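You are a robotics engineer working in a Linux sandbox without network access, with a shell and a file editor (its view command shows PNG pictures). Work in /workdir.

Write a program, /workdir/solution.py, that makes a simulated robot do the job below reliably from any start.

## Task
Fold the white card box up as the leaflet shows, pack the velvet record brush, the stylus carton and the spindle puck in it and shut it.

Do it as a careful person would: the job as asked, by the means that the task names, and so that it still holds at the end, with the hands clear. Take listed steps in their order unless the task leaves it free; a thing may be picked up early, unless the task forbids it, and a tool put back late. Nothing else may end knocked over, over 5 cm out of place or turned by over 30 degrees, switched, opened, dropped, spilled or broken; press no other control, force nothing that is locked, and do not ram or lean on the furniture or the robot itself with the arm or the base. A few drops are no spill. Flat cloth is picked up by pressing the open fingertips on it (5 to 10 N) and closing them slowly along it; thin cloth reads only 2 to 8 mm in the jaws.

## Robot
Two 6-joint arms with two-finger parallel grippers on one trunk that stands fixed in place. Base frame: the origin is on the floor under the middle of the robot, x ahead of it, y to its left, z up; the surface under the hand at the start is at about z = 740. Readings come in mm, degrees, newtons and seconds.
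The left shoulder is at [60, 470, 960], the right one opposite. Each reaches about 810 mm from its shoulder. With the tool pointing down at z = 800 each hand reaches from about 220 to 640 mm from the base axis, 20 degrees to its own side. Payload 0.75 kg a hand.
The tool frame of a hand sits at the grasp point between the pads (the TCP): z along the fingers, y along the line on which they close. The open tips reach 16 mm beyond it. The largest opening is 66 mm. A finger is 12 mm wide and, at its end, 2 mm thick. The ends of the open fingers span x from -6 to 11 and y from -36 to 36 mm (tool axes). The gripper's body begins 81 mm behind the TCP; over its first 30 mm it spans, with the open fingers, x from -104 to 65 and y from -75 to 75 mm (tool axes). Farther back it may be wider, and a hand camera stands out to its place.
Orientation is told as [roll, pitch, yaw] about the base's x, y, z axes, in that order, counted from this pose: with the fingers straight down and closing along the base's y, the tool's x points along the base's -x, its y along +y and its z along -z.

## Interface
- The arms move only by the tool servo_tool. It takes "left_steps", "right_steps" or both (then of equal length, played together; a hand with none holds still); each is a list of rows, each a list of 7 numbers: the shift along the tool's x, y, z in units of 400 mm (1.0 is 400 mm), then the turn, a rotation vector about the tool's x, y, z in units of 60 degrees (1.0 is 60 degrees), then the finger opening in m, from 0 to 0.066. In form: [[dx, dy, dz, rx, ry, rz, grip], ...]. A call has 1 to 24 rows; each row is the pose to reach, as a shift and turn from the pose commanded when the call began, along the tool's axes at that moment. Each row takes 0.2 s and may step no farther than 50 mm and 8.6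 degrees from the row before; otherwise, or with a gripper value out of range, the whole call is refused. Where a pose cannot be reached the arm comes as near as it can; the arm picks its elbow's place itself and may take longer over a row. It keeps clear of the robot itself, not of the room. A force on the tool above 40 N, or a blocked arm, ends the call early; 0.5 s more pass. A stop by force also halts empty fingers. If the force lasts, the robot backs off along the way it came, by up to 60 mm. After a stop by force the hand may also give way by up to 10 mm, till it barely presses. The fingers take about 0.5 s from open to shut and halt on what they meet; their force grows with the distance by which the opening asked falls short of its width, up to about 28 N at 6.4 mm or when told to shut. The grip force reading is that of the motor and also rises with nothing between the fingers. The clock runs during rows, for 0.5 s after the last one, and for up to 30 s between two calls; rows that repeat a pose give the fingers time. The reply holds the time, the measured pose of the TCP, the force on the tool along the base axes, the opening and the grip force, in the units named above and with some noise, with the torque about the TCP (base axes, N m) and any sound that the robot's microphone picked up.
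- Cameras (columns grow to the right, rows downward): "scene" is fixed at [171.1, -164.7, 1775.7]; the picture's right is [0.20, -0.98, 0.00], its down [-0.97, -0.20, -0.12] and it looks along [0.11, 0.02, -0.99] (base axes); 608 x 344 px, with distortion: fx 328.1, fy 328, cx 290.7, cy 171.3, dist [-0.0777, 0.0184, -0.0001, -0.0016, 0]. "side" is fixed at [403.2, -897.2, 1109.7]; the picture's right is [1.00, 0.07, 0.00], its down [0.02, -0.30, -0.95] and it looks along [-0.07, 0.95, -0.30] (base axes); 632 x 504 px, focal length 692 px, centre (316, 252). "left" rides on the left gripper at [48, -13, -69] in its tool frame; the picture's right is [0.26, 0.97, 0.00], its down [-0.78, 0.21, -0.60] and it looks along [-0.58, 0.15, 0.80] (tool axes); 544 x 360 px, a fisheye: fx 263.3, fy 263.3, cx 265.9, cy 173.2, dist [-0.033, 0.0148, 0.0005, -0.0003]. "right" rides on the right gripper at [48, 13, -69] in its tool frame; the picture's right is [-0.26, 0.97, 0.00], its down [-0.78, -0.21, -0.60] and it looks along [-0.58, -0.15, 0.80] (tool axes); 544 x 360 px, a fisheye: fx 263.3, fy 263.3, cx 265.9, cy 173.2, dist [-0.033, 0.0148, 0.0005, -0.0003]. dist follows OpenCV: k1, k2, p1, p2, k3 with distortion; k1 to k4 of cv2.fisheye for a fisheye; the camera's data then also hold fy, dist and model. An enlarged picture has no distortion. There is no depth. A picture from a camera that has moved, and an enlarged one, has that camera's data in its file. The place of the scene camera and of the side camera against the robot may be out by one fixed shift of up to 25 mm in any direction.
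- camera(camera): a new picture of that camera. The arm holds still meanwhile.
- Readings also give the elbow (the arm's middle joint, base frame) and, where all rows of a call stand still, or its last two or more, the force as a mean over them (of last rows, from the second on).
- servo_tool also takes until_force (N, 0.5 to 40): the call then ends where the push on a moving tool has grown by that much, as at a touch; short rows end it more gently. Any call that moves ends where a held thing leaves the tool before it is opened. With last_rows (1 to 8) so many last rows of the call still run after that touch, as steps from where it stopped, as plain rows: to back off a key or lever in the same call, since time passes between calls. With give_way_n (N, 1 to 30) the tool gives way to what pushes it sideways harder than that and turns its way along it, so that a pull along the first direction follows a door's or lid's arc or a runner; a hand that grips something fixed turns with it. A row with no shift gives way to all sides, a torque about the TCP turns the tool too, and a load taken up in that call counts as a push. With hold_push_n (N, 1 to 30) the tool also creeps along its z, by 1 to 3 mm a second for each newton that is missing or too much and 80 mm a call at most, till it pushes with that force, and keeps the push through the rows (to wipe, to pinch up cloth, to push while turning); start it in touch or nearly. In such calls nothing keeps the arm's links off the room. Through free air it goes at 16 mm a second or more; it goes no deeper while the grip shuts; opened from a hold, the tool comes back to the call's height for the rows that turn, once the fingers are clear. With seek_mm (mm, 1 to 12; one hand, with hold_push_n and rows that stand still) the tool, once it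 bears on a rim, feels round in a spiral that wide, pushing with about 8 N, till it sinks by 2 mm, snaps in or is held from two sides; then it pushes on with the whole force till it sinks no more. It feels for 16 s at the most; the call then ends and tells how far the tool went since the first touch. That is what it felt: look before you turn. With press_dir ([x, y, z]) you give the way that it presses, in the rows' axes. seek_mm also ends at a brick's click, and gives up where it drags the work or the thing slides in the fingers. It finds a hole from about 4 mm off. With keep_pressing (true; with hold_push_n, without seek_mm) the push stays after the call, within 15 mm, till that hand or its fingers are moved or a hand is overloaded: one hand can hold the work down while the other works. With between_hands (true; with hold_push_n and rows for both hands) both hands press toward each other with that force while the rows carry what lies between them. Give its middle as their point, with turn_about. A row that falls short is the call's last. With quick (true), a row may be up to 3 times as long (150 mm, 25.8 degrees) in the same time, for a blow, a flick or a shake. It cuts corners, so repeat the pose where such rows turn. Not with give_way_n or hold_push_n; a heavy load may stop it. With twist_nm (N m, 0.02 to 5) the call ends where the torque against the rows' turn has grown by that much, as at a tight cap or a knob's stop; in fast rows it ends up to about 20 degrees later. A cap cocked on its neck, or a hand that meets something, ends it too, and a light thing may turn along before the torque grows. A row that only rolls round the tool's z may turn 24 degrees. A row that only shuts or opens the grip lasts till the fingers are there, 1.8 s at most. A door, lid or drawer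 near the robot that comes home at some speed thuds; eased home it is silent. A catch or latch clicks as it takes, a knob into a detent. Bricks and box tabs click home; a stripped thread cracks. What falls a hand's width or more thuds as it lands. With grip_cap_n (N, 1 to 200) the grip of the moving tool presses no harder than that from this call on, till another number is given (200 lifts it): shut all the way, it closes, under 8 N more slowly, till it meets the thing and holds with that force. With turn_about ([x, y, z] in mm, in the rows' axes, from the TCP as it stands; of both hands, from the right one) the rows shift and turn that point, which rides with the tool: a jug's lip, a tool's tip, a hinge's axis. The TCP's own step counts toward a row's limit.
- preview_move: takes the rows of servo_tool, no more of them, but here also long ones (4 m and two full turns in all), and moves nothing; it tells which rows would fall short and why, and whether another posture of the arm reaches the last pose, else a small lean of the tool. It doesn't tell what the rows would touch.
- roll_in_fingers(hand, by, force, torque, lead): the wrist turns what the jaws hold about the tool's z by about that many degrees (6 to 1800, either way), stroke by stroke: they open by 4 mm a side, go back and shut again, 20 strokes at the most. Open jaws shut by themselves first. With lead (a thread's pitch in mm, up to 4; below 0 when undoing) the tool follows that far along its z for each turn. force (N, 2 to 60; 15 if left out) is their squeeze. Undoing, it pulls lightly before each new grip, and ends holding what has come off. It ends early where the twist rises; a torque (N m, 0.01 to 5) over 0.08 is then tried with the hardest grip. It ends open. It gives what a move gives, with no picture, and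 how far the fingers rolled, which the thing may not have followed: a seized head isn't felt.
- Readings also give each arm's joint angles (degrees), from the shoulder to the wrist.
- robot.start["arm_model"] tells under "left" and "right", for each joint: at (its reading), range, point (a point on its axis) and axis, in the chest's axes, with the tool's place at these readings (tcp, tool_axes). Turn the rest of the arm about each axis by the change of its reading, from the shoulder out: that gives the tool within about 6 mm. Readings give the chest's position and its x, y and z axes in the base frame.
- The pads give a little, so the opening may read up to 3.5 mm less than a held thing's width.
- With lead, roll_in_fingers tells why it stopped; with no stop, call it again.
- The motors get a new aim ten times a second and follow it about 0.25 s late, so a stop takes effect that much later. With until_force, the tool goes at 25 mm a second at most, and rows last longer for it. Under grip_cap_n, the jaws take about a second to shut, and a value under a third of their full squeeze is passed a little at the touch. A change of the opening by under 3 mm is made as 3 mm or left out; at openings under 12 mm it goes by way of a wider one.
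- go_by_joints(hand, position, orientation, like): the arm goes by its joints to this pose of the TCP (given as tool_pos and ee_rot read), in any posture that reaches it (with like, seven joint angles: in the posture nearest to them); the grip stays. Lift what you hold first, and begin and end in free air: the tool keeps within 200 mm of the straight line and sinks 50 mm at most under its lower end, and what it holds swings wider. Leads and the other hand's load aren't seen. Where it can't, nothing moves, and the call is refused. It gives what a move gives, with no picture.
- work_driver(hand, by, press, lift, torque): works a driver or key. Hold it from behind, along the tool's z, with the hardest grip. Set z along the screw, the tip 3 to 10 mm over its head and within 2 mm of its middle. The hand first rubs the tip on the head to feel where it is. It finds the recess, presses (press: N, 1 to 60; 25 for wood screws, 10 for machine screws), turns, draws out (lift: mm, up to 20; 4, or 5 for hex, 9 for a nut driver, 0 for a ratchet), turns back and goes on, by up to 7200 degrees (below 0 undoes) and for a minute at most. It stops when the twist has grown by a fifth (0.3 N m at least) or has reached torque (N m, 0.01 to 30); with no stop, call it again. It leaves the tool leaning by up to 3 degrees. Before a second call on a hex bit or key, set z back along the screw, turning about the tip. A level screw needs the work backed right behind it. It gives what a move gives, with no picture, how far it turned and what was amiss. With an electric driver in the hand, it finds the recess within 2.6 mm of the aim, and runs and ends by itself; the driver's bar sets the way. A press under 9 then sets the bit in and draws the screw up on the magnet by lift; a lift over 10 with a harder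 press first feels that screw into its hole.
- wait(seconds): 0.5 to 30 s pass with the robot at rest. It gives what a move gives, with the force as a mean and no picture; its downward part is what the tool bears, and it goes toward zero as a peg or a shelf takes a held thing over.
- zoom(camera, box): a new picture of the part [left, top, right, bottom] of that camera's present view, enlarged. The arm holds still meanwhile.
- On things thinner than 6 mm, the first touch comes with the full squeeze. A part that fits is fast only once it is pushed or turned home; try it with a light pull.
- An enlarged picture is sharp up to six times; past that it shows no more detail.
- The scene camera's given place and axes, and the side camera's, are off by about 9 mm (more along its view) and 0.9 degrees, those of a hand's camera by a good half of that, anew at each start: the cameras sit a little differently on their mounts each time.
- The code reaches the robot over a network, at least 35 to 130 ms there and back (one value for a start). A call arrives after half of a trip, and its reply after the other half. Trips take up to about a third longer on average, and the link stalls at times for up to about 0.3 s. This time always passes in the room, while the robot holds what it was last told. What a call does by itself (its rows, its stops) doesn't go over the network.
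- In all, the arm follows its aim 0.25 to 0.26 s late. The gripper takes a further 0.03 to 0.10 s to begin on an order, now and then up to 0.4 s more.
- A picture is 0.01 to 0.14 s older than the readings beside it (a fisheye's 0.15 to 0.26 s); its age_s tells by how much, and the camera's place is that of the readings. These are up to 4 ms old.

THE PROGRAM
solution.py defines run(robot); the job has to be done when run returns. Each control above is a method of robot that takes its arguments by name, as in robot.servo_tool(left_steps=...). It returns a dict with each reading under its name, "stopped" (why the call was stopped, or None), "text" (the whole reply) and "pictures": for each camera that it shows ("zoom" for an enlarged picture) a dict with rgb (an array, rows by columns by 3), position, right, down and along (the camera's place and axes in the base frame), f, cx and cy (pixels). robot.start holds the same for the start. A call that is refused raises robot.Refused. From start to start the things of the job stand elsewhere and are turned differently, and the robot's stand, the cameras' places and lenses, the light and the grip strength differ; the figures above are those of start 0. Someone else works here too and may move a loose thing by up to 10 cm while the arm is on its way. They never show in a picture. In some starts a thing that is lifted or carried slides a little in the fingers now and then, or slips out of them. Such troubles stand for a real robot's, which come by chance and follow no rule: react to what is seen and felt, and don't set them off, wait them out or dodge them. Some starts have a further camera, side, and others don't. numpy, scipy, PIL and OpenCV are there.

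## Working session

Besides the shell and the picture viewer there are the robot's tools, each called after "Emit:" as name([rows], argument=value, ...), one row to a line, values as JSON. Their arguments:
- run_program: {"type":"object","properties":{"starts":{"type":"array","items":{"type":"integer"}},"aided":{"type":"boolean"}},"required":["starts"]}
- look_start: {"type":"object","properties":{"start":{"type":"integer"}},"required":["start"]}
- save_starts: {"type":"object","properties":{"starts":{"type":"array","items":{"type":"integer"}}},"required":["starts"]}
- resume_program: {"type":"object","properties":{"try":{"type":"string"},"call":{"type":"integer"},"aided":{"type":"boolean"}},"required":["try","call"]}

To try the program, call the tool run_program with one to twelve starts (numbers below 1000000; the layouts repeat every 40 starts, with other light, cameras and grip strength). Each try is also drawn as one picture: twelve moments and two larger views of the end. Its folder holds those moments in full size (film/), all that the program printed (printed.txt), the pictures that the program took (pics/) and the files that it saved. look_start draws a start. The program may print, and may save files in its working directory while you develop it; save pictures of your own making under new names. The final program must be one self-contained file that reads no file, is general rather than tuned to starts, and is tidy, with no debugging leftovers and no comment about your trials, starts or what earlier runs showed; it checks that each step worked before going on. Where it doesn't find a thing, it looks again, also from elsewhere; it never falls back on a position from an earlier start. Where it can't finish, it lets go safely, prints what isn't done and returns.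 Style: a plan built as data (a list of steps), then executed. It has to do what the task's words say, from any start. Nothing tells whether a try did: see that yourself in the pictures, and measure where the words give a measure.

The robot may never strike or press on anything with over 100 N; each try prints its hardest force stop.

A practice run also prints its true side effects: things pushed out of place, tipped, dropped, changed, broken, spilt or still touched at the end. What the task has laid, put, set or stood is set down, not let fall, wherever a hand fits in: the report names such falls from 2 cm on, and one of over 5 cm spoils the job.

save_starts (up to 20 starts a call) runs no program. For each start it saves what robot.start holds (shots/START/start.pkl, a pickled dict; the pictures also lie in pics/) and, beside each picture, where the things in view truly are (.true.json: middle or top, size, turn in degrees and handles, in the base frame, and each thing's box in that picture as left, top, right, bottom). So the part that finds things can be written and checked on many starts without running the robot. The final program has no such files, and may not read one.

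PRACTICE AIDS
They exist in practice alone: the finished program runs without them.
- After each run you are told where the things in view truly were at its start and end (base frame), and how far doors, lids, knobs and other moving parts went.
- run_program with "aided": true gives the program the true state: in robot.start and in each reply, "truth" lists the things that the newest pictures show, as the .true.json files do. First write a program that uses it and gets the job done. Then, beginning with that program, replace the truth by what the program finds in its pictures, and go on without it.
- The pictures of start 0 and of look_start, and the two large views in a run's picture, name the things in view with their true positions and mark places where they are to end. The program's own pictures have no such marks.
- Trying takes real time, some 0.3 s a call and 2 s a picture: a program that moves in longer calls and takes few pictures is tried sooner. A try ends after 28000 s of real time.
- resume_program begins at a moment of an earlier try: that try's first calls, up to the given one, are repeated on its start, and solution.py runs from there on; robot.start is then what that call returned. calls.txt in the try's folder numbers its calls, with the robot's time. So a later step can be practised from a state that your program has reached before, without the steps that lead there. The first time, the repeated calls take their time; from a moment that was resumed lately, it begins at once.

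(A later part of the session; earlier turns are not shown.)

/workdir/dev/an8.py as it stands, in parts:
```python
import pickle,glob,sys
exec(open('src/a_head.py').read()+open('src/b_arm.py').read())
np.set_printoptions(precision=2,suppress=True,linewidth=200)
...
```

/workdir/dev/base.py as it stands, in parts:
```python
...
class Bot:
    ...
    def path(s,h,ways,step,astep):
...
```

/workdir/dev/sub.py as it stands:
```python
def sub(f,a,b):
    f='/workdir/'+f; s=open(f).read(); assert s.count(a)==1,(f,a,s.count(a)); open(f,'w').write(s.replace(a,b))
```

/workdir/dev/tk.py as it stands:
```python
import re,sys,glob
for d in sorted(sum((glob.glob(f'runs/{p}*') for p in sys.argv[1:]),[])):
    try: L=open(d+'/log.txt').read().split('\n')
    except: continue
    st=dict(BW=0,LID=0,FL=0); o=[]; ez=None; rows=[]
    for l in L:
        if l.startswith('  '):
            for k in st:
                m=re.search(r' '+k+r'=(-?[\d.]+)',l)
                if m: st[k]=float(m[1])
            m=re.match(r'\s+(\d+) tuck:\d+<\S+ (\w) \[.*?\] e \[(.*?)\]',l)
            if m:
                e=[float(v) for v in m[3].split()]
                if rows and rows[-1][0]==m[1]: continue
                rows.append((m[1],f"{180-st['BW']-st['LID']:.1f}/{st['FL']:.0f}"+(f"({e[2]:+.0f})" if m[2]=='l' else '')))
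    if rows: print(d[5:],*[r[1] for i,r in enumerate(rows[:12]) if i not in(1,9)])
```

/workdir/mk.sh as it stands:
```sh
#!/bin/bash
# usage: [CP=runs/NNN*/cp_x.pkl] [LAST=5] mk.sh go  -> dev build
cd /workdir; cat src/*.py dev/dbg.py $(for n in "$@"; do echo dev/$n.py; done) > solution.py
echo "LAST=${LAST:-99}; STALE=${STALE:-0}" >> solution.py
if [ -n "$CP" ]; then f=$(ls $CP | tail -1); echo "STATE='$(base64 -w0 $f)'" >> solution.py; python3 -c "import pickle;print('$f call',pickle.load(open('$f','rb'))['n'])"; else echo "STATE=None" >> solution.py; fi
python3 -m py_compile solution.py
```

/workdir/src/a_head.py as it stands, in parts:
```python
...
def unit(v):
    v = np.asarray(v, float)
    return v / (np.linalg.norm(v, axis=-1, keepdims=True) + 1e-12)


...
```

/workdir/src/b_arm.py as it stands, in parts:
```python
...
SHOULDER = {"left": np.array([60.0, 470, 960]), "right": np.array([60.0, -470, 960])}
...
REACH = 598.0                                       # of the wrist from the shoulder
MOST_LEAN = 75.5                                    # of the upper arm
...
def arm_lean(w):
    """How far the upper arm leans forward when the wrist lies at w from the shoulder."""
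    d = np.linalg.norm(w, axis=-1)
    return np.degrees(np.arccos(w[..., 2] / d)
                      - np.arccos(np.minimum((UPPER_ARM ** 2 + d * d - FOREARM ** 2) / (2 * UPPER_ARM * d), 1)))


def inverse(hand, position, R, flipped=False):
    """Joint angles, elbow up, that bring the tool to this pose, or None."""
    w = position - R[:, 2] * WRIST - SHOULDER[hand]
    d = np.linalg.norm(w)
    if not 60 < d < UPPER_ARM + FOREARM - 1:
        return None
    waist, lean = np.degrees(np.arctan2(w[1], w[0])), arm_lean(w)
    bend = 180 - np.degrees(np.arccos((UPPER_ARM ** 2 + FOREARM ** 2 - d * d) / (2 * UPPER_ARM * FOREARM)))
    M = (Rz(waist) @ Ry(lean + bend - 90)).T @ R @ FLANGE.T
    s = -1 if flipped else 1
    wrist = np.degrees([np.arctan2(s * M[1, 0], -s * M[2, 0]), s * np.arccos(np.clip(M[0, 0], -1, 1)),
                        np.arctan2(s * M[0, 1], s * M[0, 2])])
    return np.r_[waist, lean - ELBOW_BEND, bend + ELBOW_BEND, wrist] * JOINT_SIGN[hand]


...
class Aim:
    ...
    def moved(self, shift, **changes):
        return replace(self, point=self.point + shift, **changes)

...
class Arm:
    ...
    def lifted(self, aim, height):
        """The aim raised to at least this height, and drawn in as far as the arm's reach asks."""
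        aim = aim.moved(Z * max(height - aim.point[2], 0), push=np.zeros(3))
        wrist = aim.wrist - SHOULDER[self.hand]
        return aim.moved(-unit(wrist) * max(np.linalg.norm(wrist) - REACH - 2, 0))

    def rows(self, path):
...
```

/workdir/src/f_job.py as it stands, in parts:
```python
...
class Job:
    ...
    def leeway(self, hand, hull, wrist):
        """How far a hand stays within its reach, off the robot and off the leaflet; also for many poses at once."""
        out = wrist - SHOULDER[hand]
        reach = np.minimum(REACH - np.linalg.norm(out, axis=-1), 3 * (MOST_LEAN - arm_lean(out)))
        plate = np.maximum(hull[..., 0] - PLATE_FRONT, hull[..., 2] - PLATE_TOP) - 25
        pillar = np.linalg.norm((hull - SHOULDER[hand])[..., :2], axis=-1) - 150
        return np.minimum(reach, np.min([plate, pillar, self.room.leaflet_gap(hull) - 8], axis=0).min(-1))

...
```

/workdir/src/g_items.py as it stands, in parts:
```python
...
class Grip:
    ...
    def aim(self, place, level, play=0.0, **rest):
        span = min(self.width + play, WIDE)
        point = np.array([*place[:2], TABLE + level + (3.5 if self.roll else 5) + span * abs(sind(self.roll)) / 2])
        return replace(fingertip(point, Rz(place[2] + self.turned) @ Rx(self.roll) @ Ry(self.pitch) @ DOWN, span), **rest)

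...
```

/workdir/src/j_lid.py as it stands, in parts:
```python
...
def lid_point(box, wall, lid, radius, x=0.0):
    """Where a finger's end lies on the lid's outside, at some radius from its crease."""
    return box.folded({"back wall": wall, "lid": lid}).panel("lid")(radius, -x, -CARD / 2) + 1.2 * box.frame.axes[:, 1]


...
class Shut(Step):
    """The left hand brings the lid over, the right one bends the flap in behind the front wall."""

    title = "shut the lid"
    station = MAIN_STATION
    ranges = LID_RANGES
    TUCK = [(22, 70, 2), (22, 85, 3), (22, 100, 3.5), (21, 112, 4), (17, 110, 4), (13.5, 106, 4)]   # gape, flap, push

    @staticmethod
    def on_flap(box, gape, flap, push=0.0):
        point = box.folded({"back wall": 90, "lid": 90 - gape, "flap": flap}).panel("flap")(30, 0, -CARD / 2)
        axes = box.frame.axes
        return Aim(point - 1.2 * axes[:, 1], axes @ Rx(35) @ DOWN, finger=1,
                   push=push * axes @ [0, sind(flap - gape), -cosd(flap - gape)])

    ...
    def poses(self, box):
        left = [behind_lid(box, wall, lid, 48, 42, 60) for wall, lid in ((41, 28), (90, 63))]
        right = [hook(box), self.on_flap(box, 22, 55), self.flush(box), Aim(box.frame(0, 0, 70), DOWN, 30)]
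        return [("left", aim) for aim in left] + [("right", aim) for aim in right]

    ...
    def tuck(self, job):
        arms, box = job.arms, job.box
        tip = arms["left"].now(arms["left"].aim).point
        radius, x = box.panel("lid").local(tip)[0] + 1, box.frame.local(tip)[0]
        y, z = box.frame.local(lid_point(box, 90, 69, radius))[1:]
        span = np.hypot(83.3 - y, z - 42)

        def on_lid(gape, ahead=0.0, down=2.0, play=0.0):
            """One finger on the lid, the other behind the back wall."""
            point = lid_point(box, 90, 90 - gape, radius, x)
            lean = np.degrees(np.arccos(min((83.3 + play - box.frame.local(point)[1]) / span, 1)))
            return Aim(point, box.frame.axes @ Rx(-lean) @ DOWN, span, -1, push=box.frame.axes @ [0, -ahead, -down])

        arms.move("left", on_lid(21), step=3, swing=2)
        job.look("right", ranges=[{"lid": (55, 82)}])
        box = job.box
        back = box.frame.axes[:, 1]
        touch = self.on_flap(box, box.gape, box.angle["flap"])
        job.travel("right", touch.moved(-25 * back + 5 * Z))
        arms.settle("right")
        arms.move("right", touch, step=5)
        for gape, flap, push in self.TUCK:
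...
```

```bash
cd /workdir && python3 - <<'E'
import sys; sys.path.insert(0,'dev')
from sub import sub
sub('src/b_arm.py','''def inverse(hand, position, R, flipped=False):''','''def reach_to_spare(hand, wrist):
    w = wrist - SHOULDER[hand]
    return np.minimum(REACH - np.linalg.norm(w, axis=-1), 3 * (MOST_LEAN - arm_lean(w)))


def inverse(hand, position, R, flipped=False):''')
sub('src/b_arm.py','''        wrist = aim.wrist - SHOULDER[self.hand]
        return aim.moved(-unit(wrist) * max(np.linalg.norm(wrist) - REACH - 2, 0))
''','''        shifts = np.arange(150)[:, None] * unit(SHOULDER[self.hand] - aim.wrist)
        return aim.moved(shifts[np.argmax(reach_to_spare(self.hand, aim.wrist + shifts) > -2)])
''')
sub('src/f_job.py','''        out = wrist - SHOULDER[hand]
        reach = np.minimum(REACH - np.linalg.norm(out, axis=-1), 3 * (MOST_LEAN - arm_lean(out)))
''','')
sub('src/f_job.py','''np.minimum(reach, np.min([plate''','''np.minimum(reach_to_spare(hand, wrist), np.min([plate''')
sub('src/j_lid.py','''TUCK = [(22, 70, 2), (22, 85, 3), (22, 100, 3.5), (21, 112, 4), (17, 110, 4), (13.5, 106, 4)]''','''TUCK = [(25.5, 70, 2), (25.5, 85, 3), (25.5, 100, 3.5), (24, 112, 4), (18, 110, 4), (13.5, 106, 4)]''')
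sub('src/j_lid.py','self.on_flap(box, 22, 55)','self.on_flap(box, 25, 55)')
sub('src/j_lid.py','lid_point(box, 90, 69, radius))[1:]','lid_point(box, 90, 67, radius))[1:]')
sub('src/j_lid.py','on_lid(21), step=3','on_lid(25), step=3')
E
sed -n 1,300p src/d_eye.py
```

```text
# ---------------------------------------------------------------- pictures

def sample(image, pixels, outside=np.nan):
    """Values of an image at an array of pixel positions."""
    flat = np.asarray(pixels, np.float32).reshape(-1, 2)
    rows = np.resize(flat, (len(flat) // 1024 + 1, 1024, 2))
    values = cv2.remap(image, rows, None, cv2.INTER_LINEAR, borderValue=(outside,) * 4)
    return values.reshape(-1, *image.shape[2:])[:len(flat)].reshape(*pixels.shape[:-1], *image.shape[2:])


def blurred(image, sigma):
    return cv2.GaussianBlur(image, (0, 0), sigma)


def disc(size):
    return cv2.getStructuringElement(cv2.MORPH_ELLIPSE, (size, size))


class View:
    """A picture with its camera; q are the joint readings of the arm that carries the camera, if one does."""

    def __init__(self, camera, picture, q=None):
        self.camera, self.lens, self.q = camera, picture, q
        axes = np.array([picture[key] for key in ("right", "down", "along")], float).T
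        self.told = Frame(np.array(picture["position"], float), Rotation.from_matrix(axes).as_matrix())
        self.frame = self.told
        self.rgb = picture["rgb"].astype(np.float32)
        pale = blurred(np.maximum(1.5 * self.rgb[..., 2] - 0.5 * self.rgb[..., 0], 0), 0.6)
        white = np.percentile(pale, 98)
        self.pale = pale / white
        dark = (blurred(self.rgb.max(2), 1) < (0.27 + 0.17 * self.near_fingers()) * white).astype(np.uint8)
        self.hidden = cv2.dilate(cv2.morphologyEx(dark, cv2.MORPH_OPEN, disc(9)), disc(7)).astype(np.float32)
        self.behind_arms = np.zeros_like(self.hidden)
        self.slopes = {}

    def silhouette(self, bodies, margin):
        """The part of the picture that some convex bodies, given by their corners, may cover."""
        mask = np.zeros(self.rgb.shape[:2], np.uint8)
        for pixels in map(self.pixels, bodies):
            if pixels[:, 0].max() > -999:
                cv2.fillConvexPoly(mask, cv2.convexHull(pixels[pixels[:, 0] > -999].astype(np.int32)), 1)
        return cv2.dilate(mask, disc(2 * margin + 1)).astype(np.float32)

    def near_fingers(self):
        """The part of the picture in which the open fingers of the camera's own hand may lie."""
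        finger = np.array([(x, WIDE / 2 + y, -back) for back in range(0, 80, 4) for y in (0, 0.2 * back, 1.3 + 0.45 * back)
                           for x in np.linspace(-5 - 0.58 * back, 5 + 0.31 * back, 5)])
        sides = (1, -1) if self.camera in HANDS else ()
        return self.silhouette([forward(self.camera, self.q)(TIP + finger * [1, side, 1]) for side in sides], 22)

    def filled_from(self, another):
        """This view of a fixed camera, with what the arms hide taken from another where that shows it."""
        clear = self.behind_arms + another.behind_arms == 0
        toned = another.rgb * np.median(self.rgb[clear] / (another.rgb[clear] + 0.5), axis=0)
        view = View(self.camera, {**self.lens, "rgb": np.where((self.behind_arms > another.behind_arms)[..., None], toned, self.rgb)})
        view.frame, view.behind_arms = self.frame, self.behind_arms * another.behind_arms
        return view

    def pixels(self, points):
        """Where points of the base frame lie in the picture."""
        lens, local = self.lens, self.frame.local(points)
        across, depth = local[..., :2], local[..., 2:]
        radius = np.linalg.norm(across, axis=-1, keepdims=True) + 1e-9
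        off_axis = np.arctan2(radius, depth)
        if lens.get("model") == "fisheye":
            flat = across / radius * off_axis * np.polyval([*lens["dist"][::-1], 1], off_axis ** 2)
        else:
            flat = across / np.maximum(depth, 1)
            if lens.get("model"):
                k1, k2, p1, p2, k3 = lens["dist"]
                r2 = (flat ** 2).sum(-1, keepdims=True)
                flat = flat * (np.polyval([k3, k2, k1, 1], r2) + 2 * flat @ [[p2], [p1]]) + r2 * [p2, p1]
        pixels = flat * [lens["f"], lens.get("fy", lens["f"])] + [lens["cx"], lens["cy"]]
        return np.where(off_axis < 1.15, pixels, -1e3)

    def shows(self, pixels):
        """Whether the picture shows anything but the black gripper at these pixels."""
        return sample(self.hidden, pixels, 1.0) < 0.1

    def sees(self, points):
        """Whether points are hidden neither by the gripper nor by the robot's plate."""
        rise = self.frame.origin - points
        passes = [points[..., 0] + rise[..., 0] * np.clip((z - points[..., 2]) / rise[..., 2], 0, 1)
                  for z in (PLATE_BOTTOM, PLATE_TOP)]
        return self.shows(self.pixels(points)) & (np.minimum(*passes) > PLATE_FRONT + 6)

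    def past_fingers(self, points):
        """Whether the lines of sight to all these points pass the open fingers of the camera's own hand."""
        if self.q is None:
            return True
        tool, rays = forward(self.camera, self.q), unit(points - self.frame.origin) @ self.frame.axes @ self.told.axes.T
        sight = self.told.origin + np.vstack([rays * far for far in range(45, 110, 6)])
        return Aim(tool(TIP), tool.axes, WIDE).gap(sight) > 0

    def agreement(self, pixels, normals, sigma):
        """How well the picture darkens along the normals at these pixels, from -1 to 1."""
        if sigma not in self.slopes:
            smooth = blurred(np.sqrt(self.pale), sigma)
            slope = -np.dstack(np.gradient(smooth)[::-1]) * sigma
            slope /= np.linalg.norm(slope, axis=2, keepdims=True) + 0.04
            self.slopes[sigma] = (slope * (blurred(self.hidden, sigma / 2) < 0.3)[..., None]).astype(np.float32)
        along = (sample(self.slopes[sigma], pixels, 0.0) * normals).sum(-1)
        return along * abs(along)

    def nearest_edges(self, pixels, normals, window):
        """How far along each normal the nearest clear step from white to dark lies, and whether one does."""
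        steps = np.arange(-window - 2, window + 2.1, 0.5)
        line = pixels[:, None] + normals[:, None] * steps[:, None]
        aside = normals[:, None, ::-1] * [1.7, -1.7]
        profile = sum(sample(self.pale, line + aside * k) for k in (-1, 0, 1)) / 3
        drop = np.nan_to_num(profile[:, :-4] - profile[:, 4:])
        steps, rows = steps[2:-2], np.arange(len(pixels))
        best = (drop * np.exp(-0.4 * (steps / window) ** 2))[:, 1:-1].argmax(1) + 1
        for _ in range(2):
            best = np.clip(best + np.argmax([drop[rows, best + k] for k in (-1, 0, 1)], 0) - 1, 1, len(steps) - 2)
        before, peak, after = (drop[rows, best + k] for k in (-1, 0, 1))
        offset = steps[best] + 0.25 * np.clip((before - after) / np.minimum(before - 2 * peak + after, -1e-4), -1, 1)
        found = (peak >= np.maximum(before, after)) & (peak > 0.03 + 0.12 * np.nan_to_num(profile[rows, best]))
        return offset, found & self.shows(pixels + normals * offset[:, None])


class Rims:
    """Points on the rims of some panels that a view should show as steps from white to dark."""

    def __init__(self, view, box, names=PANELS):
        panel = np.concatenate([[name] * len(SOLIDS[name].rims) for name in names])
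        points = np.vstack([box.panel(name)(SOLIDS[name].rims[:, :3]) for name in names])
        along = np.vstack([SOLIDS[name].rims[:, 3:6] @ box.panel(name).axes.T for name in names])
        doubt = np.concatenate([SOLIDS[name].rims[:, 6] for name in names])
        eye = view.frame.origin
        rays, far = unit(points - eye), np.linalg.norm(points - eye, axis=1)
        aside = unit(np.cross(rays, along))
        keep = np.flatnonzero(view.sees(points) & (abs((rays * along).sum(1)) < 0.95))
        fan = rays[keep] + aside[keep] * np.array([0, -2.2, -0.9, 0.9, 2.2])[:, None, None] / view.lens["f"]
        meets, white = (a.reshape(5, -1) for a in box.strike(eye, fan.reshape(-1, 3)))
        way = 1.0 * (white[1] & white[2] & ~white[3]) - (white[4] & white[3] & ~white[2])
        clear = (way != 0) & (meets[0] > far[keep] - 2)
        keep, way = keep[clear], way[clear]
        self.panel, self.points, self.doubt = panel[keep], points[keep], doubt[keep]
        self.pixels = view.pixels(self.points)
        normals = unit(view.pixels(self.points + along[keep]) - self.pixels)[:, ::-1] * [1, -1]
        darker = view.pixels(self.points + aside[keep] * way[:, None]) - self.pixels
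        self.normals = normals * np.sign((normals * darker).sum(1, keepdims=True))


def screws(axes, points):
    """Motions, as (shift of the origin, turn), of turns by one degree about axes through points."""
    axes = np.radians(np.atleast_2d(axes))
    return np.c_[np.cross(points, axes), axes]


def slides(axes):
    return np.c_[axes, np.zeros_like(axes)]


class Tracker:
    """One Kalman filter for the errors of the joints and cameras, the place of the box and its folds."""

    SLOT = {"left": np.arange(12), "right": np.arange(12, 24), "scene": np.arange(24, 30),
            "place": np.arange(30, 33), **{name: np.array([33 + i]) for i, name in enumerate(CREASES)}}
    JITTER = np.array([0.4, 0.4, 0.4, 0.12, 0.12, 0.12])    # what the calibration leaves in each picture

    def __init__(self):
        arm = [1.2, 1.2, 1.5, 2.2, 2.2, 2.2, 3, 3, 3, 0.45, 0.45, 0.45]
        self.state = np.zeros(33 + len(CREASES))
        self.doubt = np.diag(np.r_[arm, arm, [16] * 3, [0.8] * 3, 300, 300, 90, [0.2] * len(CREASES)] ** 2)

    @property
    def box(self):
        return Box(self.state[self.SLOT["place"]], {name: self.state[self.SLOT[name][0]] for name in CREASES})

    def offsets(self, hand):
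        return self.state[self.SLOT[hand][:6]]

    def spread(self, name):
        return np.sqrt(self.doubt.diagonal()[self.SLOT[name]])

    def expect(self, name, value, spread):
        """Forget what was known of the place or of a crease, and expect this instead."""
        slot = self.SLOT[name]
        self.state[slot] = value
        self.doubt[slot, :] = self.doubt[:, slot] = 0
        self.doubt[slot, slot] = np.square(spread)

    def loosen(self, name, spread):
        self.doubt[self.SLOT[name], self.SLOT[name]] += np.square(spread)

    def touch(self, hand, q, offset, height):
        """Learn from a point of the tool that bears on a surface of known height."""
        position, axes, pivots, pivot_axes = chain(hand, q + self.offsets(hand))
        point, slope = position + axes @ offset, np.zeros(len(self.state))
        slope[self.SLOT[hand][:6]] = np.radians(np.cross(pivot_axes, point - pivots))[:, 2]
        gain = self.doubt @ slope / (slope @ self.doubt @ slope + 0.7 ** 2)
        self.state += gain * (height - point[2])
        self.doubt -= np.outer(gain, slope @ self.doubt)

    def aim_view(self, view, jitter=0.0):
        """Give the view its corrected camera. Returns how each of its errors would move that camera."""
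        errors = self.state[self.SLOT[view.camera]]
        camera, axes, joints = view.told, np.eye(3), np.zeros((0, 6))
        if view.camera in HANDS:
            read = forward(view.camera, view.q)
            position, axes, pivots, pivot_axes = chain(view.camera, view.q + errors[:6])
            camera = Frame(position, axes).child(read.local(camera.origin), read.axes.T @ camera.axes)
            joints = screws(pivot_axes, pivots)
        mount = errors[-6:] + jitter
        view.frame = Frame(camera.origin + axes @ mount[:3], turn(axes @ mount[3:]) @ camera.axes)
        return np.vstack([joints, slides(axes.T), screws(axes.T, view.frame.origin)])

    def hunt(self, views, reach, swing, step, names=PANELS):
        """Look for the box within a reach and a swing of its place, and expect it where it fits best."""
        box = self.box
        shifts = np.arange(-(reach // step), reach // step + 1) * step
        shifts = np.array(list(product(shifts, shifts, [0])), float)
        yaws = np.arange(-(swing // (step / 3)), swing // (step / 3) + 1) * step / 3
        score = np.zeros((len(yaws), len(shifts)))
        for view in views:
            self.aim_view(view)
            for i, yaw in enumerate(yaws):
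                rims = Rims(view, box.moved(box.place + [0, 0, yaw]), names)
                if len(rims.points):
                    scale = view.lens["f"] / np.median(np.linalg.norm(rims.points - view.frame.origin, axis=1))
                    few = slice(None, None, 2)
                    score[i] += view.agreement(view.pixels(rims.points[few] + shifts[:, None]), rims.normals[few],
                                               round(max(0.55 * step * scale, 1.2), 1)).sum(1)
        i, j = np.unravel_index(score.argmax(), score.shape)
        self.expect("place", box.place + [*shifts[j, :2], yaws[i]], [step + 2, step + 2, step / 3 + 1])

    def scan(self, views, ranges):
        """Try the angles of some creases together over their ranges, and expect those that fit best."""
        box, names = self.box, carried_by(*ranges)
        for view in views:
            self.aim_view(view)

        def folds(angles):
            """The two creases round the narrow wall top cannot be told apart, and are tried as one."""
            folds = dict(zip(ranges, angles))
            return {**folds, "inner wall": folds["wall top"]} if "wall top" in folds else folds

        def score(angles, names, cell=1):
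            """How much edge the panels explain; the rims within one cell of a picture count as one."""
            total = 0.0
            for view in views:
                rims = Rims(view, box.folded(folds(angles)), names)
                _, cells, counts = np.unique((rims.pixels // cell) @ [1, 4096], return_inverse=True, return_counts=True)
                total += ((view.agreement(rims.pixels, rims.normals, 1.5) - 0.12) / counts[cells]).sum()
            return total

        step = 2.0 if len(ranges) == 1 else 3.0
        grid = product(*(np.arange(low, high + 1, step / (1 + (name == "wall top"))) for name, (low, high) in ranges.items()))
        rivals = []
        for angles in sorted(grid, key=lambda angles: -score(angles, names)):
            if len(rivals) < 5 and all(abs(np.subtract(angles, rival)).max() > 14 for rival in rivals):
                rivals.append(angles)
        rivals.append([np.clip(box.angle[name], *limits) for name, limits in ranges.items()])
        for name, angle in folds(max(rivals, key=lambda angles: score(angles, PANELS, 8))).items():
            self.expect(name, angle, 4.0)

    def fit(self, views, windows=(7, 4, 3, 3)):
        """Fit the model to the edges in the views. Returns the rim points in view and which of them fit."""
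        n, count = len(self.state), len(views)
        prior = np.r_[self.state, np.zeros(6 * count)]
        known = block_diag(np.linalg.inv(self.doubt), np.diag(np.tile(self.JITTER ** -2, count)))
        state = prior.copy()
        for window in windows:
            box, parts = self.box, []
            for k, view in enumerate(views):
                own = n + 6 * k + np.arange(6)
                motions = self.aim_view(view, state[own])
                rims = Rims(view, box)
                offset, found = view.nearest_edges(rims.pixels, rims.normals, window)
                pull = np.stack([((view.pixels(rims.points + axis) - rims.pixels) * rims.normals).sum(1)
                                 for axis in np.eye(3)], 1)
                wrench = np.c_[pull, np.cross(rims.points, pull)]
                slope = np.zeros((len(offset), len(state)))
                slope[:, self.SLOT[view.camera]] = -wrench @ motions.T
                slope[:, own] = -wrench @ motions[-6:].T
                slope[:, self.SLOT["place"]] = wrench @ np.vstack([slides([X, Y]), screws(Z, box.frame.origin)]).T
                for name in CREASES:
                    crease, moves = box.crease(name), np.isin(rims.panel, carried_by(name))
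                    slope[:, self.SLOT[name]] = wrench @ screws(-crease.axes[:, 1], crease.origin).T * moves[:, None]
                noise = np.hypot(0.4, rims.doubt * np.linalg.norm(pull, axis=1))
                parts.append((slope, offset, noise, found, rims.panel))
            slope, offset, noise, found, panel = map(np.concatenate, zip(*parts))
            change, scale = np.zeros(len(state)), np.maximum(1.5 * noise, window / 3.5)
            for k in range(5):
                misfit = offset - slope @ change
                weight = found / (1 + (misfit / scale / (1 if k else 3)) ** 2) ** 2 / (1.6 * scale) ** 2
                total = known + slope.T @ (slope * weight[:, None])
                change = np.linalg.solve(total, slope.T @ (weight * offset) - known @ (state - prior))
            state += change
            self.state = state[:n].copy()
        self.doubt = np.linalg.inv(total)[:n, :n]
        return panel, found & (abs(misfit) < 2.5 * noise)
```

```bash
cd /workdir && cat src/c_box.py
```

```text
# ---------------------------------------------------------------- the box

CARD = 3.0
WALL_TOP = 56.3                                     # height of the rolled front wall


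@dataclass
class Panel:
    """A panel of the flat blank: its parent, the middle of its crease, the way it points from there."""
    parent: str
    crease: tuple
    heading: float
    outline: list

    @cached_property
    def flat(self):
        """Frame of the crease on the flat blank: x across the panel, y along the crease, z to the inside."""
        return Frame(np.array([*self.crease, CARD / 2]), Rz(self.heading))

    @cached_property
    def corners(self):
        return self.flat.local([(x, y, CARD / 2) for x, y in self.outline])

    @cached_property
    def length(self):
        return self.corners[:, 0].max()


def mirrored(outline, sx=-1, sy=1):
    return [(sx * x, sy * y) for x, y in outline][::sx * sy]


def both_halves(outline):
    return outline + mirrored(outline)


SIDE = [(86.6, -79.1), (140, -79.1), (140, 79.1), (86.6, 79.1)]
EAR = [(89.8, 78.2), (137.8, 78.2), (137.8, 119), (127.7, 138.6), (89.8, 138.6)]
TAB = [(32, -196.5), (62.5, -196.5), (65, -193.4), (29.5, -193.4)]
WING = [(82, 141.5), (92, 143.5), (101, 150), (109, 159), (118, 173.5), (127.3, 191), (127.3, 264.3), (82, 281.4)]
PANELS = {
    "floor": Panel(None, (0, 0), 0, both_halves([(86.6, -81.6), (86.6, 81.6)])),
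    "right side": Panel("floor", (86.6, 0), 0, SIDE),
    "left side": Panel("floor", (-86.6, 0), 180, mirrored(SIDE)),
    "right back ear": Panel("right side", (113.8, 78.2), 90, EAR),
    "left back ear": Panel("left side", (-113.8, 78.2), 90, mirrored(EAR)),
    "right front ear": Panel("right side", (113.8, -78.2), -90, mirrored(EAR, 1, -1)),
    "left front ear": Panel("left side", (-113.8, -78.2), -90, mirrored(EAR, -1, -1)),
    "front wall": Panel("floor", (0, -81.6), -90, both_halves([(88, -134.8), (88, -81.6)])),
    "wall top": Panel("front wall", (0, -134.8), -90, both_halves([(84.2, -141.4), (84.2, -134.8)])),
    "inner wall": Panel("wall top", (0, -141.4), -90, both_halves([(81.2, -193.4), (84, -141.4)])),
    "right tab": Panel("inner wall", (47, -193.4), -90, TAB),
    "left tab": Panel("inner wall", (-47, -193.4), -90, mirrored(TAB)),
    "back wall": Panel("floor", (0, 81.6), 90, both_halves([(87, 81.6), (87, 134.6)])),
    "lid": Panel("back wall", (0, 134.6), 90, both_halves([(82.3, 134.6), (82.3, 288.8)])),
    "right wing": Panel("lid", (82, 228), 0, WING),
    "left wing": Panel("lid", (-82, 228), 180, mirrored(WING)),
    "flap": Panel("lid", (0, 288.8), 90, both_halves([(77.3, 288.8), (65.8, 333.4)])),
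}
CREASES = [name for name, panel in PANELS.items() if panel.parent and not name.endswith("tab")]


def carried_by(*names):
    """These panels and all that hang on them."""
    found = []
    for name, panel in PANELS.items():
        if name in names or panel.parent in found:
            found.append(name)
    return found


class Solid:
    """A panel as a convex slab with white faces and dark cut edges, and points along its rims."""

    def __init__(self, name):
        panel = PANELS[name]
        creases = [other.flat for other in PANELS.values() if other.parent == name] + [panel.flat] * bool(panel.parent)
        normals, limits, white, rims = [Z, -Z], [CARD / 2] * 2, [True] * 2, []
        for a, b in zip(panel.corners, np.roll(panel.corners, -1, 0)):
            along, length = unit(b - a), np.linalg.norm(b - a)
            folded = any(abs(crease.local(panel.flat((a + b) / 2))[0]) < 1.2 for crease in creases)
            normals.append(np.cross(along, Z))
            limits.append(normals[-1] @ a)
            white.append(folded)
            for s in np.linspace(3, length - 3, int(length / 6) * (length > 8)):
                rims += [[*(a + along * s + Z * z), *along, 0.9 if folded else 0.4] for z in (CARD / 2, -CARD / 2)]
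        self.normals, self.limits, self.white, self.rims = map(np.array, (normals, limits, white, rims))

    def strike(self, origin, rays, up, shut):
        """How far each ray goes before it meets the slab, and whether it meets bright card there.

        Faces that overhang lie in the shade, and so does the inside of a box that is nearly shut.
        """
        slope = rays @ self.normals.T
        far = (self.limits - self.normals @ origin) / np.where(slope == 0, 1e-12, slope)
        entry = np.where(slope < 0, far, -np.inf)
        meets = (entry.max(1) < np.where(slope >= 0, far, np.inf).min(1)) & (entry.max(1) > 0)
        bright = self.white & (self.normals @ up > -0.1)
        bright[0] &= not shut
        return np.where(meets, entry.max(1), np.inf), bright[entry.argmax(1)]


SOLIDS = {name: Solid(name) for name in PANELS}


class Box:
    """The box at a place (x, y, yaw) with its creases folded by the given angles."""

    def __init__(self, place=(0, 0, 0), angle=()):
        self.place = np.array(place, float)
        self.angle = {**dict.fromkeys(PANELS, 0.0), **dict(angle)}
        self.frame = on_table(*place)
        self.panels = {}

    @property
    def gape(self):
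        """How far the lid stands open."""
        return 180 - self.angle["back wall"] - self.angle["lid"]

    def folded(self, angle):
        return Box(self.place, {**self.angle, **angle})

    def moved(self, place):
        return Box(place, self.angle)

    def crease(self, name):
        """Frame of a panel's crease, with x where the panel would lie if it were not folded."""
        panel = PANELS[name]
        if not panel.parent:
            return self.frame.child(panel.flat.origin, panel.flat.axes)
        parent = PANELS[panel.parent].flat
        return self.panel(panel.parent).child(parent.local(panel.flat.origin), parent.axes.T @ panel.flat.axes)

    def panel(self, name):
        if name not in self.panels:
            self.panels[name] = self.crease(name).child(np.zeros(3), Ry(-self.angle[name]))
        return self.panels[name]

    def corners(self):
        return np.vstack([self.panel(name)(panel.corners) for name, panel in PANELS.items()])

    def rims(self):
        return np.vstack([self.panel(name)(solid.rims[::2, :3]) for name, solid in SOLIDS.items()])

    def strike(self, origin, rays):
        """How far each ray goes before it meets the box, and whether it meets white card there."""
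        nearest, white = np.full(len(rays), np.inf), np.zeros(len(rays), bool)
        for name, solid in SOLIDS.items():
            panel = self.panel(name)
            far, pale = solid.strike(panel.local(origin), rays @ panel.axes, panel.axes[2], self.gape < 38)
            white = np.where(far < nearest, pale, white)
            nearest = np.minimum(far, nearest)
        return nearest, white
```

```bash
cd /workdir && cp -r src bak/src_094 && ./mk.sh go
```

```text
(no output)
```

Emit:
run_program(starts=[130,131,132,133,134,135,136,137,138,139], aided=true)

```text
start 130: the program ran to its end; ended at 1523 s after 661 calls; force stops 0; side effects: none; picture: runs/094_start130/film.png
truly, at the start (base frame, mm): white card box middle [359.0, -11.0, 741.0], turned 42.0 degrees; velvet record brush middle [295.0, -237.0, 750.0], turned 29.0 degrees; white card box inside top [358.0, -9.0, 743.0], turned 42.0 degrees; stylus carton middle [544.0, -277.0, 749.0], turned 14.0 degrees; spindle puck middle [389.0, -318.0, 748.0], turned -33.0 degrees; white card box back wall middle [287.0, 70.0, 741.0], turned to -0.0 degrees (shut 90.0, open 0.0); white card box right side middle [444.0, 65.0, 741.0], turned to -0.0 degrees (shut 90.0, open 0.0); white card box left side middle [275.0, -86.0, 741.0], turned to 0.0 degrees (shut 90.0, open 0.0); white card box right back ear middle [372.0, 145.0, 741.0], turned to 0.0 degrees (shut 90.0, open 0.0); white card box front wall middle [431.0, -91.0, 741.0], turned to -0.0 degrees (shut 90.0, open 0.0); white card box left back ear middle [203.0, -5.0, 741.0], turned to 0.0 degrees (shut 90.0, open 0.0); white card box left front ear middle [346.0, -166.0, 741.0], turned to -0.0 degrees (shut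 90.0, open 0.0); white card box wall top middle [451.0, -114.0, 741.0], turned to -0.0 degrees (shut 90.0, open 0.0); white card box right front ear middle [515.0, -16.0, 741.0], turned to -0.0 degrees (shut 90.0, open 0.0); white card box lid middle [218.0, 147.0, 741.0], turned to -0.0 degrees (shut 90.0, open 0.0); white card box inner wall middle [471.0, -136.0, 741.0], turned to -0.0 degrees (shut 90.0, open 0.0)
truly, at the end (base frame, mm): white card box middle [399.0, -4.0, 741.0], turned -3.0 degrees; velvet record brush middle [377.0, 10.0, 753.0], turned 177.0 degrees; white card box inside top [400.0, -2.0, 743.0], turned -3.0 degrees; stylus carton middle [367.0, -38.0, 752.0], turned -93.0 degrees; spindle puck middle [425.0, -44.0, 752.0], turned -126.0 degrees; white card box wall top middle [395.0, -82.0, 795.0], turned to 82.5 degrees (shut 90.0, open 0.0); white card box left back ear middle [347.0, 78.0, 768.0], turned to 89.5 degrees (shut 90.0, open 0.0); white card box back wall middle [404.0, 79.0, 768.0], turned to 87.5 degrees (shut 90.0, open 0.0); white card box front wall middle [395.0, -85.0, 768.0], turned to 89.5 degrees (shut 90.0, open 0.0); white card box left front ear middle [338.0, -79.0, 768.0], turned to 89.6 degrees (shut 90.0, open 0.0); white card box lid flap middle [396.0, -74.0, 777.0], turned to 88.8 degrees (shut 90.0, open 0.0); white card box inner wall middle [395.0, -78.0, 769.0], turned to 96.7 degrees (shut 90.0, open 0.0); white card box right front ear middle [452.0, -85.0, 768.0], turned to 89.6 degrees (shut 90.0, open 0.0); white card box right back ear middle [461.0, 72.0, 768.0], turned to 89.5 degrees (shut 90.0, open 0.0)
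truly, parts that move: white card box back wall turns from 90 (shut) to 0 (open) degrees: -0 at the start, -0.1 to 90.6 on the way, 87.5 at the end; white card box right side turns from 90 (shut) to 0 (open) degrees: -0 at the start, -0 to 155 on the way, 90.1 at the end; white card box left side turns from 90 (shut) to 0 (open) degrees: 0 at the start, 0 to 156.9 on the way, 90.1 at the end; white card box right back ear turns from 90 (shut) to 0 (open) degrees: 0 at the start, -59.2 to 168.7 on the way, 89.5 at the end; white card box front wall turns from 90 (shut) to 0 (open) degrees: -0 at the start, -0.1 to 90.5 on the way, 89.5 at the end; white card box left back ear turns from 90 (shut) to 0 (open) degrees: 0 at the start, -66.1 to 167.8 on the way, 89.5 at the end; white card box left front ear turns from 90 (shut) to 0 (open) degrees: -0 at the start, -66.2 to 158.1 on the way, 89.6 at the end; white card box wall top turns from 90 (shut) to 0 (open) degrees: -0 at the start, -0.3 to 97.7 on the way, 82.5 at the end

start 131: the program ran to its end; ended at 1515 s after 668 calls; force stops 0; side effects: none; picture: runs/094_start131/film.png
truly, at the start (base frame, mm): white card box middle [419.0, 193.0, 741.0], turned 18.0 degrees; velvet record brush middle [451.0, -108.0, 750.0], turned -24.0 degrees; white card box inside top [419.0, 194.0, 743.0], turned 18.0 degrees; stylus carton middle [443.0, -251.0, 749.0], turned -100.0 degrees; spindle puck middle [327.0, -74.0, 748.0], turned -29.0 degrees; white card box left side middle [311.0, 158.0, 741.0], turned to 0.0 degrees (shut 90.0, open 0.0); white card box left front ear middle [344.0, 56.0, 741.0], turned to -0.0 degrees (shut 90.0, open 0.0); white card box left back ear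 middle [279.0, 261.0, 741.0], turned to 0.0 degrees (shut 90.0, open 0.0); white card box front wall middle [452.0, 90.0, 741.0], turned to -0.0 degrees (shut 90.0, open 0.0); white card box back wall middle [386.0, 296.0, 741.0], turned to -0.0 degrees (shut 90.0, open 0.0); white card box wall top middle [461.0, 61.0, 741.0], turned to -0.0 degrees (shut 90.0, open 0.0); white card box inner wall middle [470.0, 33.0, 741.0], turned to -0.0 degrees (shut 90.0, open 0.0); white card box right side middle [527.0, 227.0, 741.0], turned to -0.0 degrees (shut 90.0, open 0.0); white card box left lid wing middle [256.0, 366.0, 741.0], turned to 0.0 degrees (shut 90.0, open 0.0); white card box right front ear middle [559.0, 124.0, 741.0], turned to -0.0 degrees (shut 90.0, open 0.0); white card box right back ear middle [494.0, 329.0, 741.0], turned to 0.0 degrees (shut 90.0, open 0.0)
truly, at the end (base frame, mm): white card box middle [408.0, -6.0, 741.0], turned -1.0 degrees; velvet record brush middle [392.0, 7.0, 753.0], turned -1.0 degrees; white card box inside top [408.0, -5.0, 743.0], turned -1.0 degrees; stylus carton middle [377.0, -44.0, 752.0], turned -91.0 degrees; spindle puck middle [436.0, -48.0, 752.0], turned 59.0 degrees; patching spool middle [446.0, -740.0, 767.0], turned -90.0 degrees; white card box wall top middle [406.0, -85.0, 795.0], turned to 80.5 degrees (shut 90.0, open 0.0); white card box left back ear middle [353.0, 74.0, 768.0], turned to 89.5 degrees (shut 90.0, open 0.0); white card box left front ear middle [349.0, -83.0, 768.0], turned to 89.6 degrees (shut 90.0, open 0.0); white card box back wall middle [410.0, 76.0, 768.0], turned to 87.6 degrees (shut 90.0, open 0.0); white card box front wall middle [406.0, -88.0, 768.0], turned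 to 89.5 degrees (shut 90.0, open 0.0); white card box inner wall middle [406.0, -81.0, 769.0], turned to 98.6 degrees (shut 90.0, open 0.0); white card box lid flap middle [406.0, -76.0, 774.0], turned to 87.8 degrees (shut 90.0, open 0.0); white card box right back ear middle [467.0, 71.0, 768.0], turned to 89.5 degrees (shut 90.0, open 0.0); white card box right front ear middle [463.0, -86.0, 768.0], turned to 89.6 degrees (shut 90.0, open 0.0)
truly, parts that move: white card box left side turns from 90 (shut) to 0 (open) degrees: 0 at the start, 0 to 151.4 on the way, 90 at the end; white card box left front ear turns from 90 (shut) to 0 (open) degrees: -0 at the start, -46.8 to 159.9 on the way, 89.6 at the end; white card box left back ear turns from 90 (shut) to 0 (open) degrees: 0 at the start, -46.8 to 166.5 on the way, 89.5 at the end; white card box front wall turns from 90 (shut) to 0 (open) degrees: -0 at the start, -0.1 to 90.5 on the way, 89.5 at the end; white card box back wall turns from 90 (shut) to 0 (open) degrees: -0 at the start, -0.2 to 90.5 on the way, 87.6 at the end; white card box wall top turns from 90 (shut) to 0 (open) degrees: -0 at the start, -0.3 to 97.3 on the way, 80.5 at the end; white card box inner wall turns from 90 (shut) to 0 (open) degrees: -0 at the start, -0 to 109.8 on the way, 98.6 at the end; white card box right side turns from 90 (shut) to 0 (open) degrees: -0 at the start, -0 to 156.3 on the way, 90.1 at the end

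start 132: the program ran to its end; ended at 1558 s after 678 calls; force stops 0; side effects: none; picture: runs/094_start132/film.png
truly, at the start (base frame, mm): white card box middle [309.0, 153.0, 741.0], turned -18.0 degrees; velvet record brush middle [485.0, 9.0, 750.0], turned 16.0 degrees; white card box inside top [310.0, 154.0, 743.0], turned -18.0 degrees; stylus carton middle [310.0, -146.0, 749.0], turned -72.0 degrees; spindle puck middle [459.0, -59.0, 748.0], turned 5.0 degrees; white card box right front ear middle [384.0, 16.0, 741.0], turned to -0.0 degrees (shut 90.0, open 0.0); white card box inner wall middle [258.0, -7.0, 741.0], turned to -0.0 degrees (shut 90.0, open 0.0); white card box back wall middle [342.0, 256.0, 741.0], turned to -0.0 degrees (shut 90.0, open 0.0); white card box wall top middle [267.0, 21.0, 741.0], turned to -0.0 degrees (shut 90.0, open 0.0); white card box right back ear middle [450.0, 221.0, 741.0], turned to 0.0 degrees (shut 90.0, open 0.0); white card box front wall middle [276.0, 50.0, 741.0], turned to -0.0 degrees (shut 90.0, open 0.0); white card box right side middle [417.0, 118.0, 741.0], turned to -0.0 degrees (shut 90.0, open 0.0); white card box lid middle [373.0, 354.0, 741.0], turned to 0.0 degrees (shut 90.0, open 0.0); white card box left back ear middle [234.0, 290.0, 741.0], turned to 0.0 degrees (shut 90.0, open 0.0); white card box right lid wing middle [472.0, 326.0, 741.0], turned to 0.0 degrees (shut 90.0, open 0.0); white card box left side middle [201.0, 187.0, 741.0], turned to -0.0 degrees (shut 90.0, open 0.0)
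truly, at the end (base frame, mm): white card box middle [401.0, -1.0, 741.0], turned -1.0 degrees; velvet record brush middle [385.0, 15.0, 753.0], turned -1.0 degrees; white card box inside top [401.0, 1.0, 743.0], turned -1.0 degrees; stylus carton middle [370.0, -32.0, 752.0], turned -91.0 degrees; spindle puck middle [429.0, -39.0, 751.0], turned 101.0 degrees; patching spool middle [346.0, -690.0, 767.0], turned -90.0 degrees; notions tin middle [476.0, -670.0, 757.0], turned -90.0 degrees; white card box wall top middle [400.0, -80.0, 795.0], turned to 85.9 degrees (shut 90.0, open 0.0); white card box left back ear middle [345.0, 78.0, 768.0], turned to 89.5 degrees (shut 90.0, open 0.0); white card box back wall middle [403.0, 82.0, 768.0], turned to 87.6 degrees (shut 90.0, open 0.0); white card box left front ear middle [343.0, -79.0, 768.0], turned to 89.6 degrees (shut 90.0, open 0.0); white card box front wall middle [400.0, -83.0, 768.0], turned to 89.5 degrees (shut 90.0, open 0.0); box leaflet middle [660.0, 195.0, 873.0], turned -87.0 degrees; white card box inner wall middle [400.0, -76.0, 769.0], turned to 93.3 degrees (shut 90.0, open 0.0); white card box lid flap middle [400.0, -71.0, 773.0], turned to 87.6 degrees (shut 90.0, open 0.0); white card box right back ear middle [460.0, 76.0, 768.0], turned to 89.5 degrees (shut 90.0, open 0.0)
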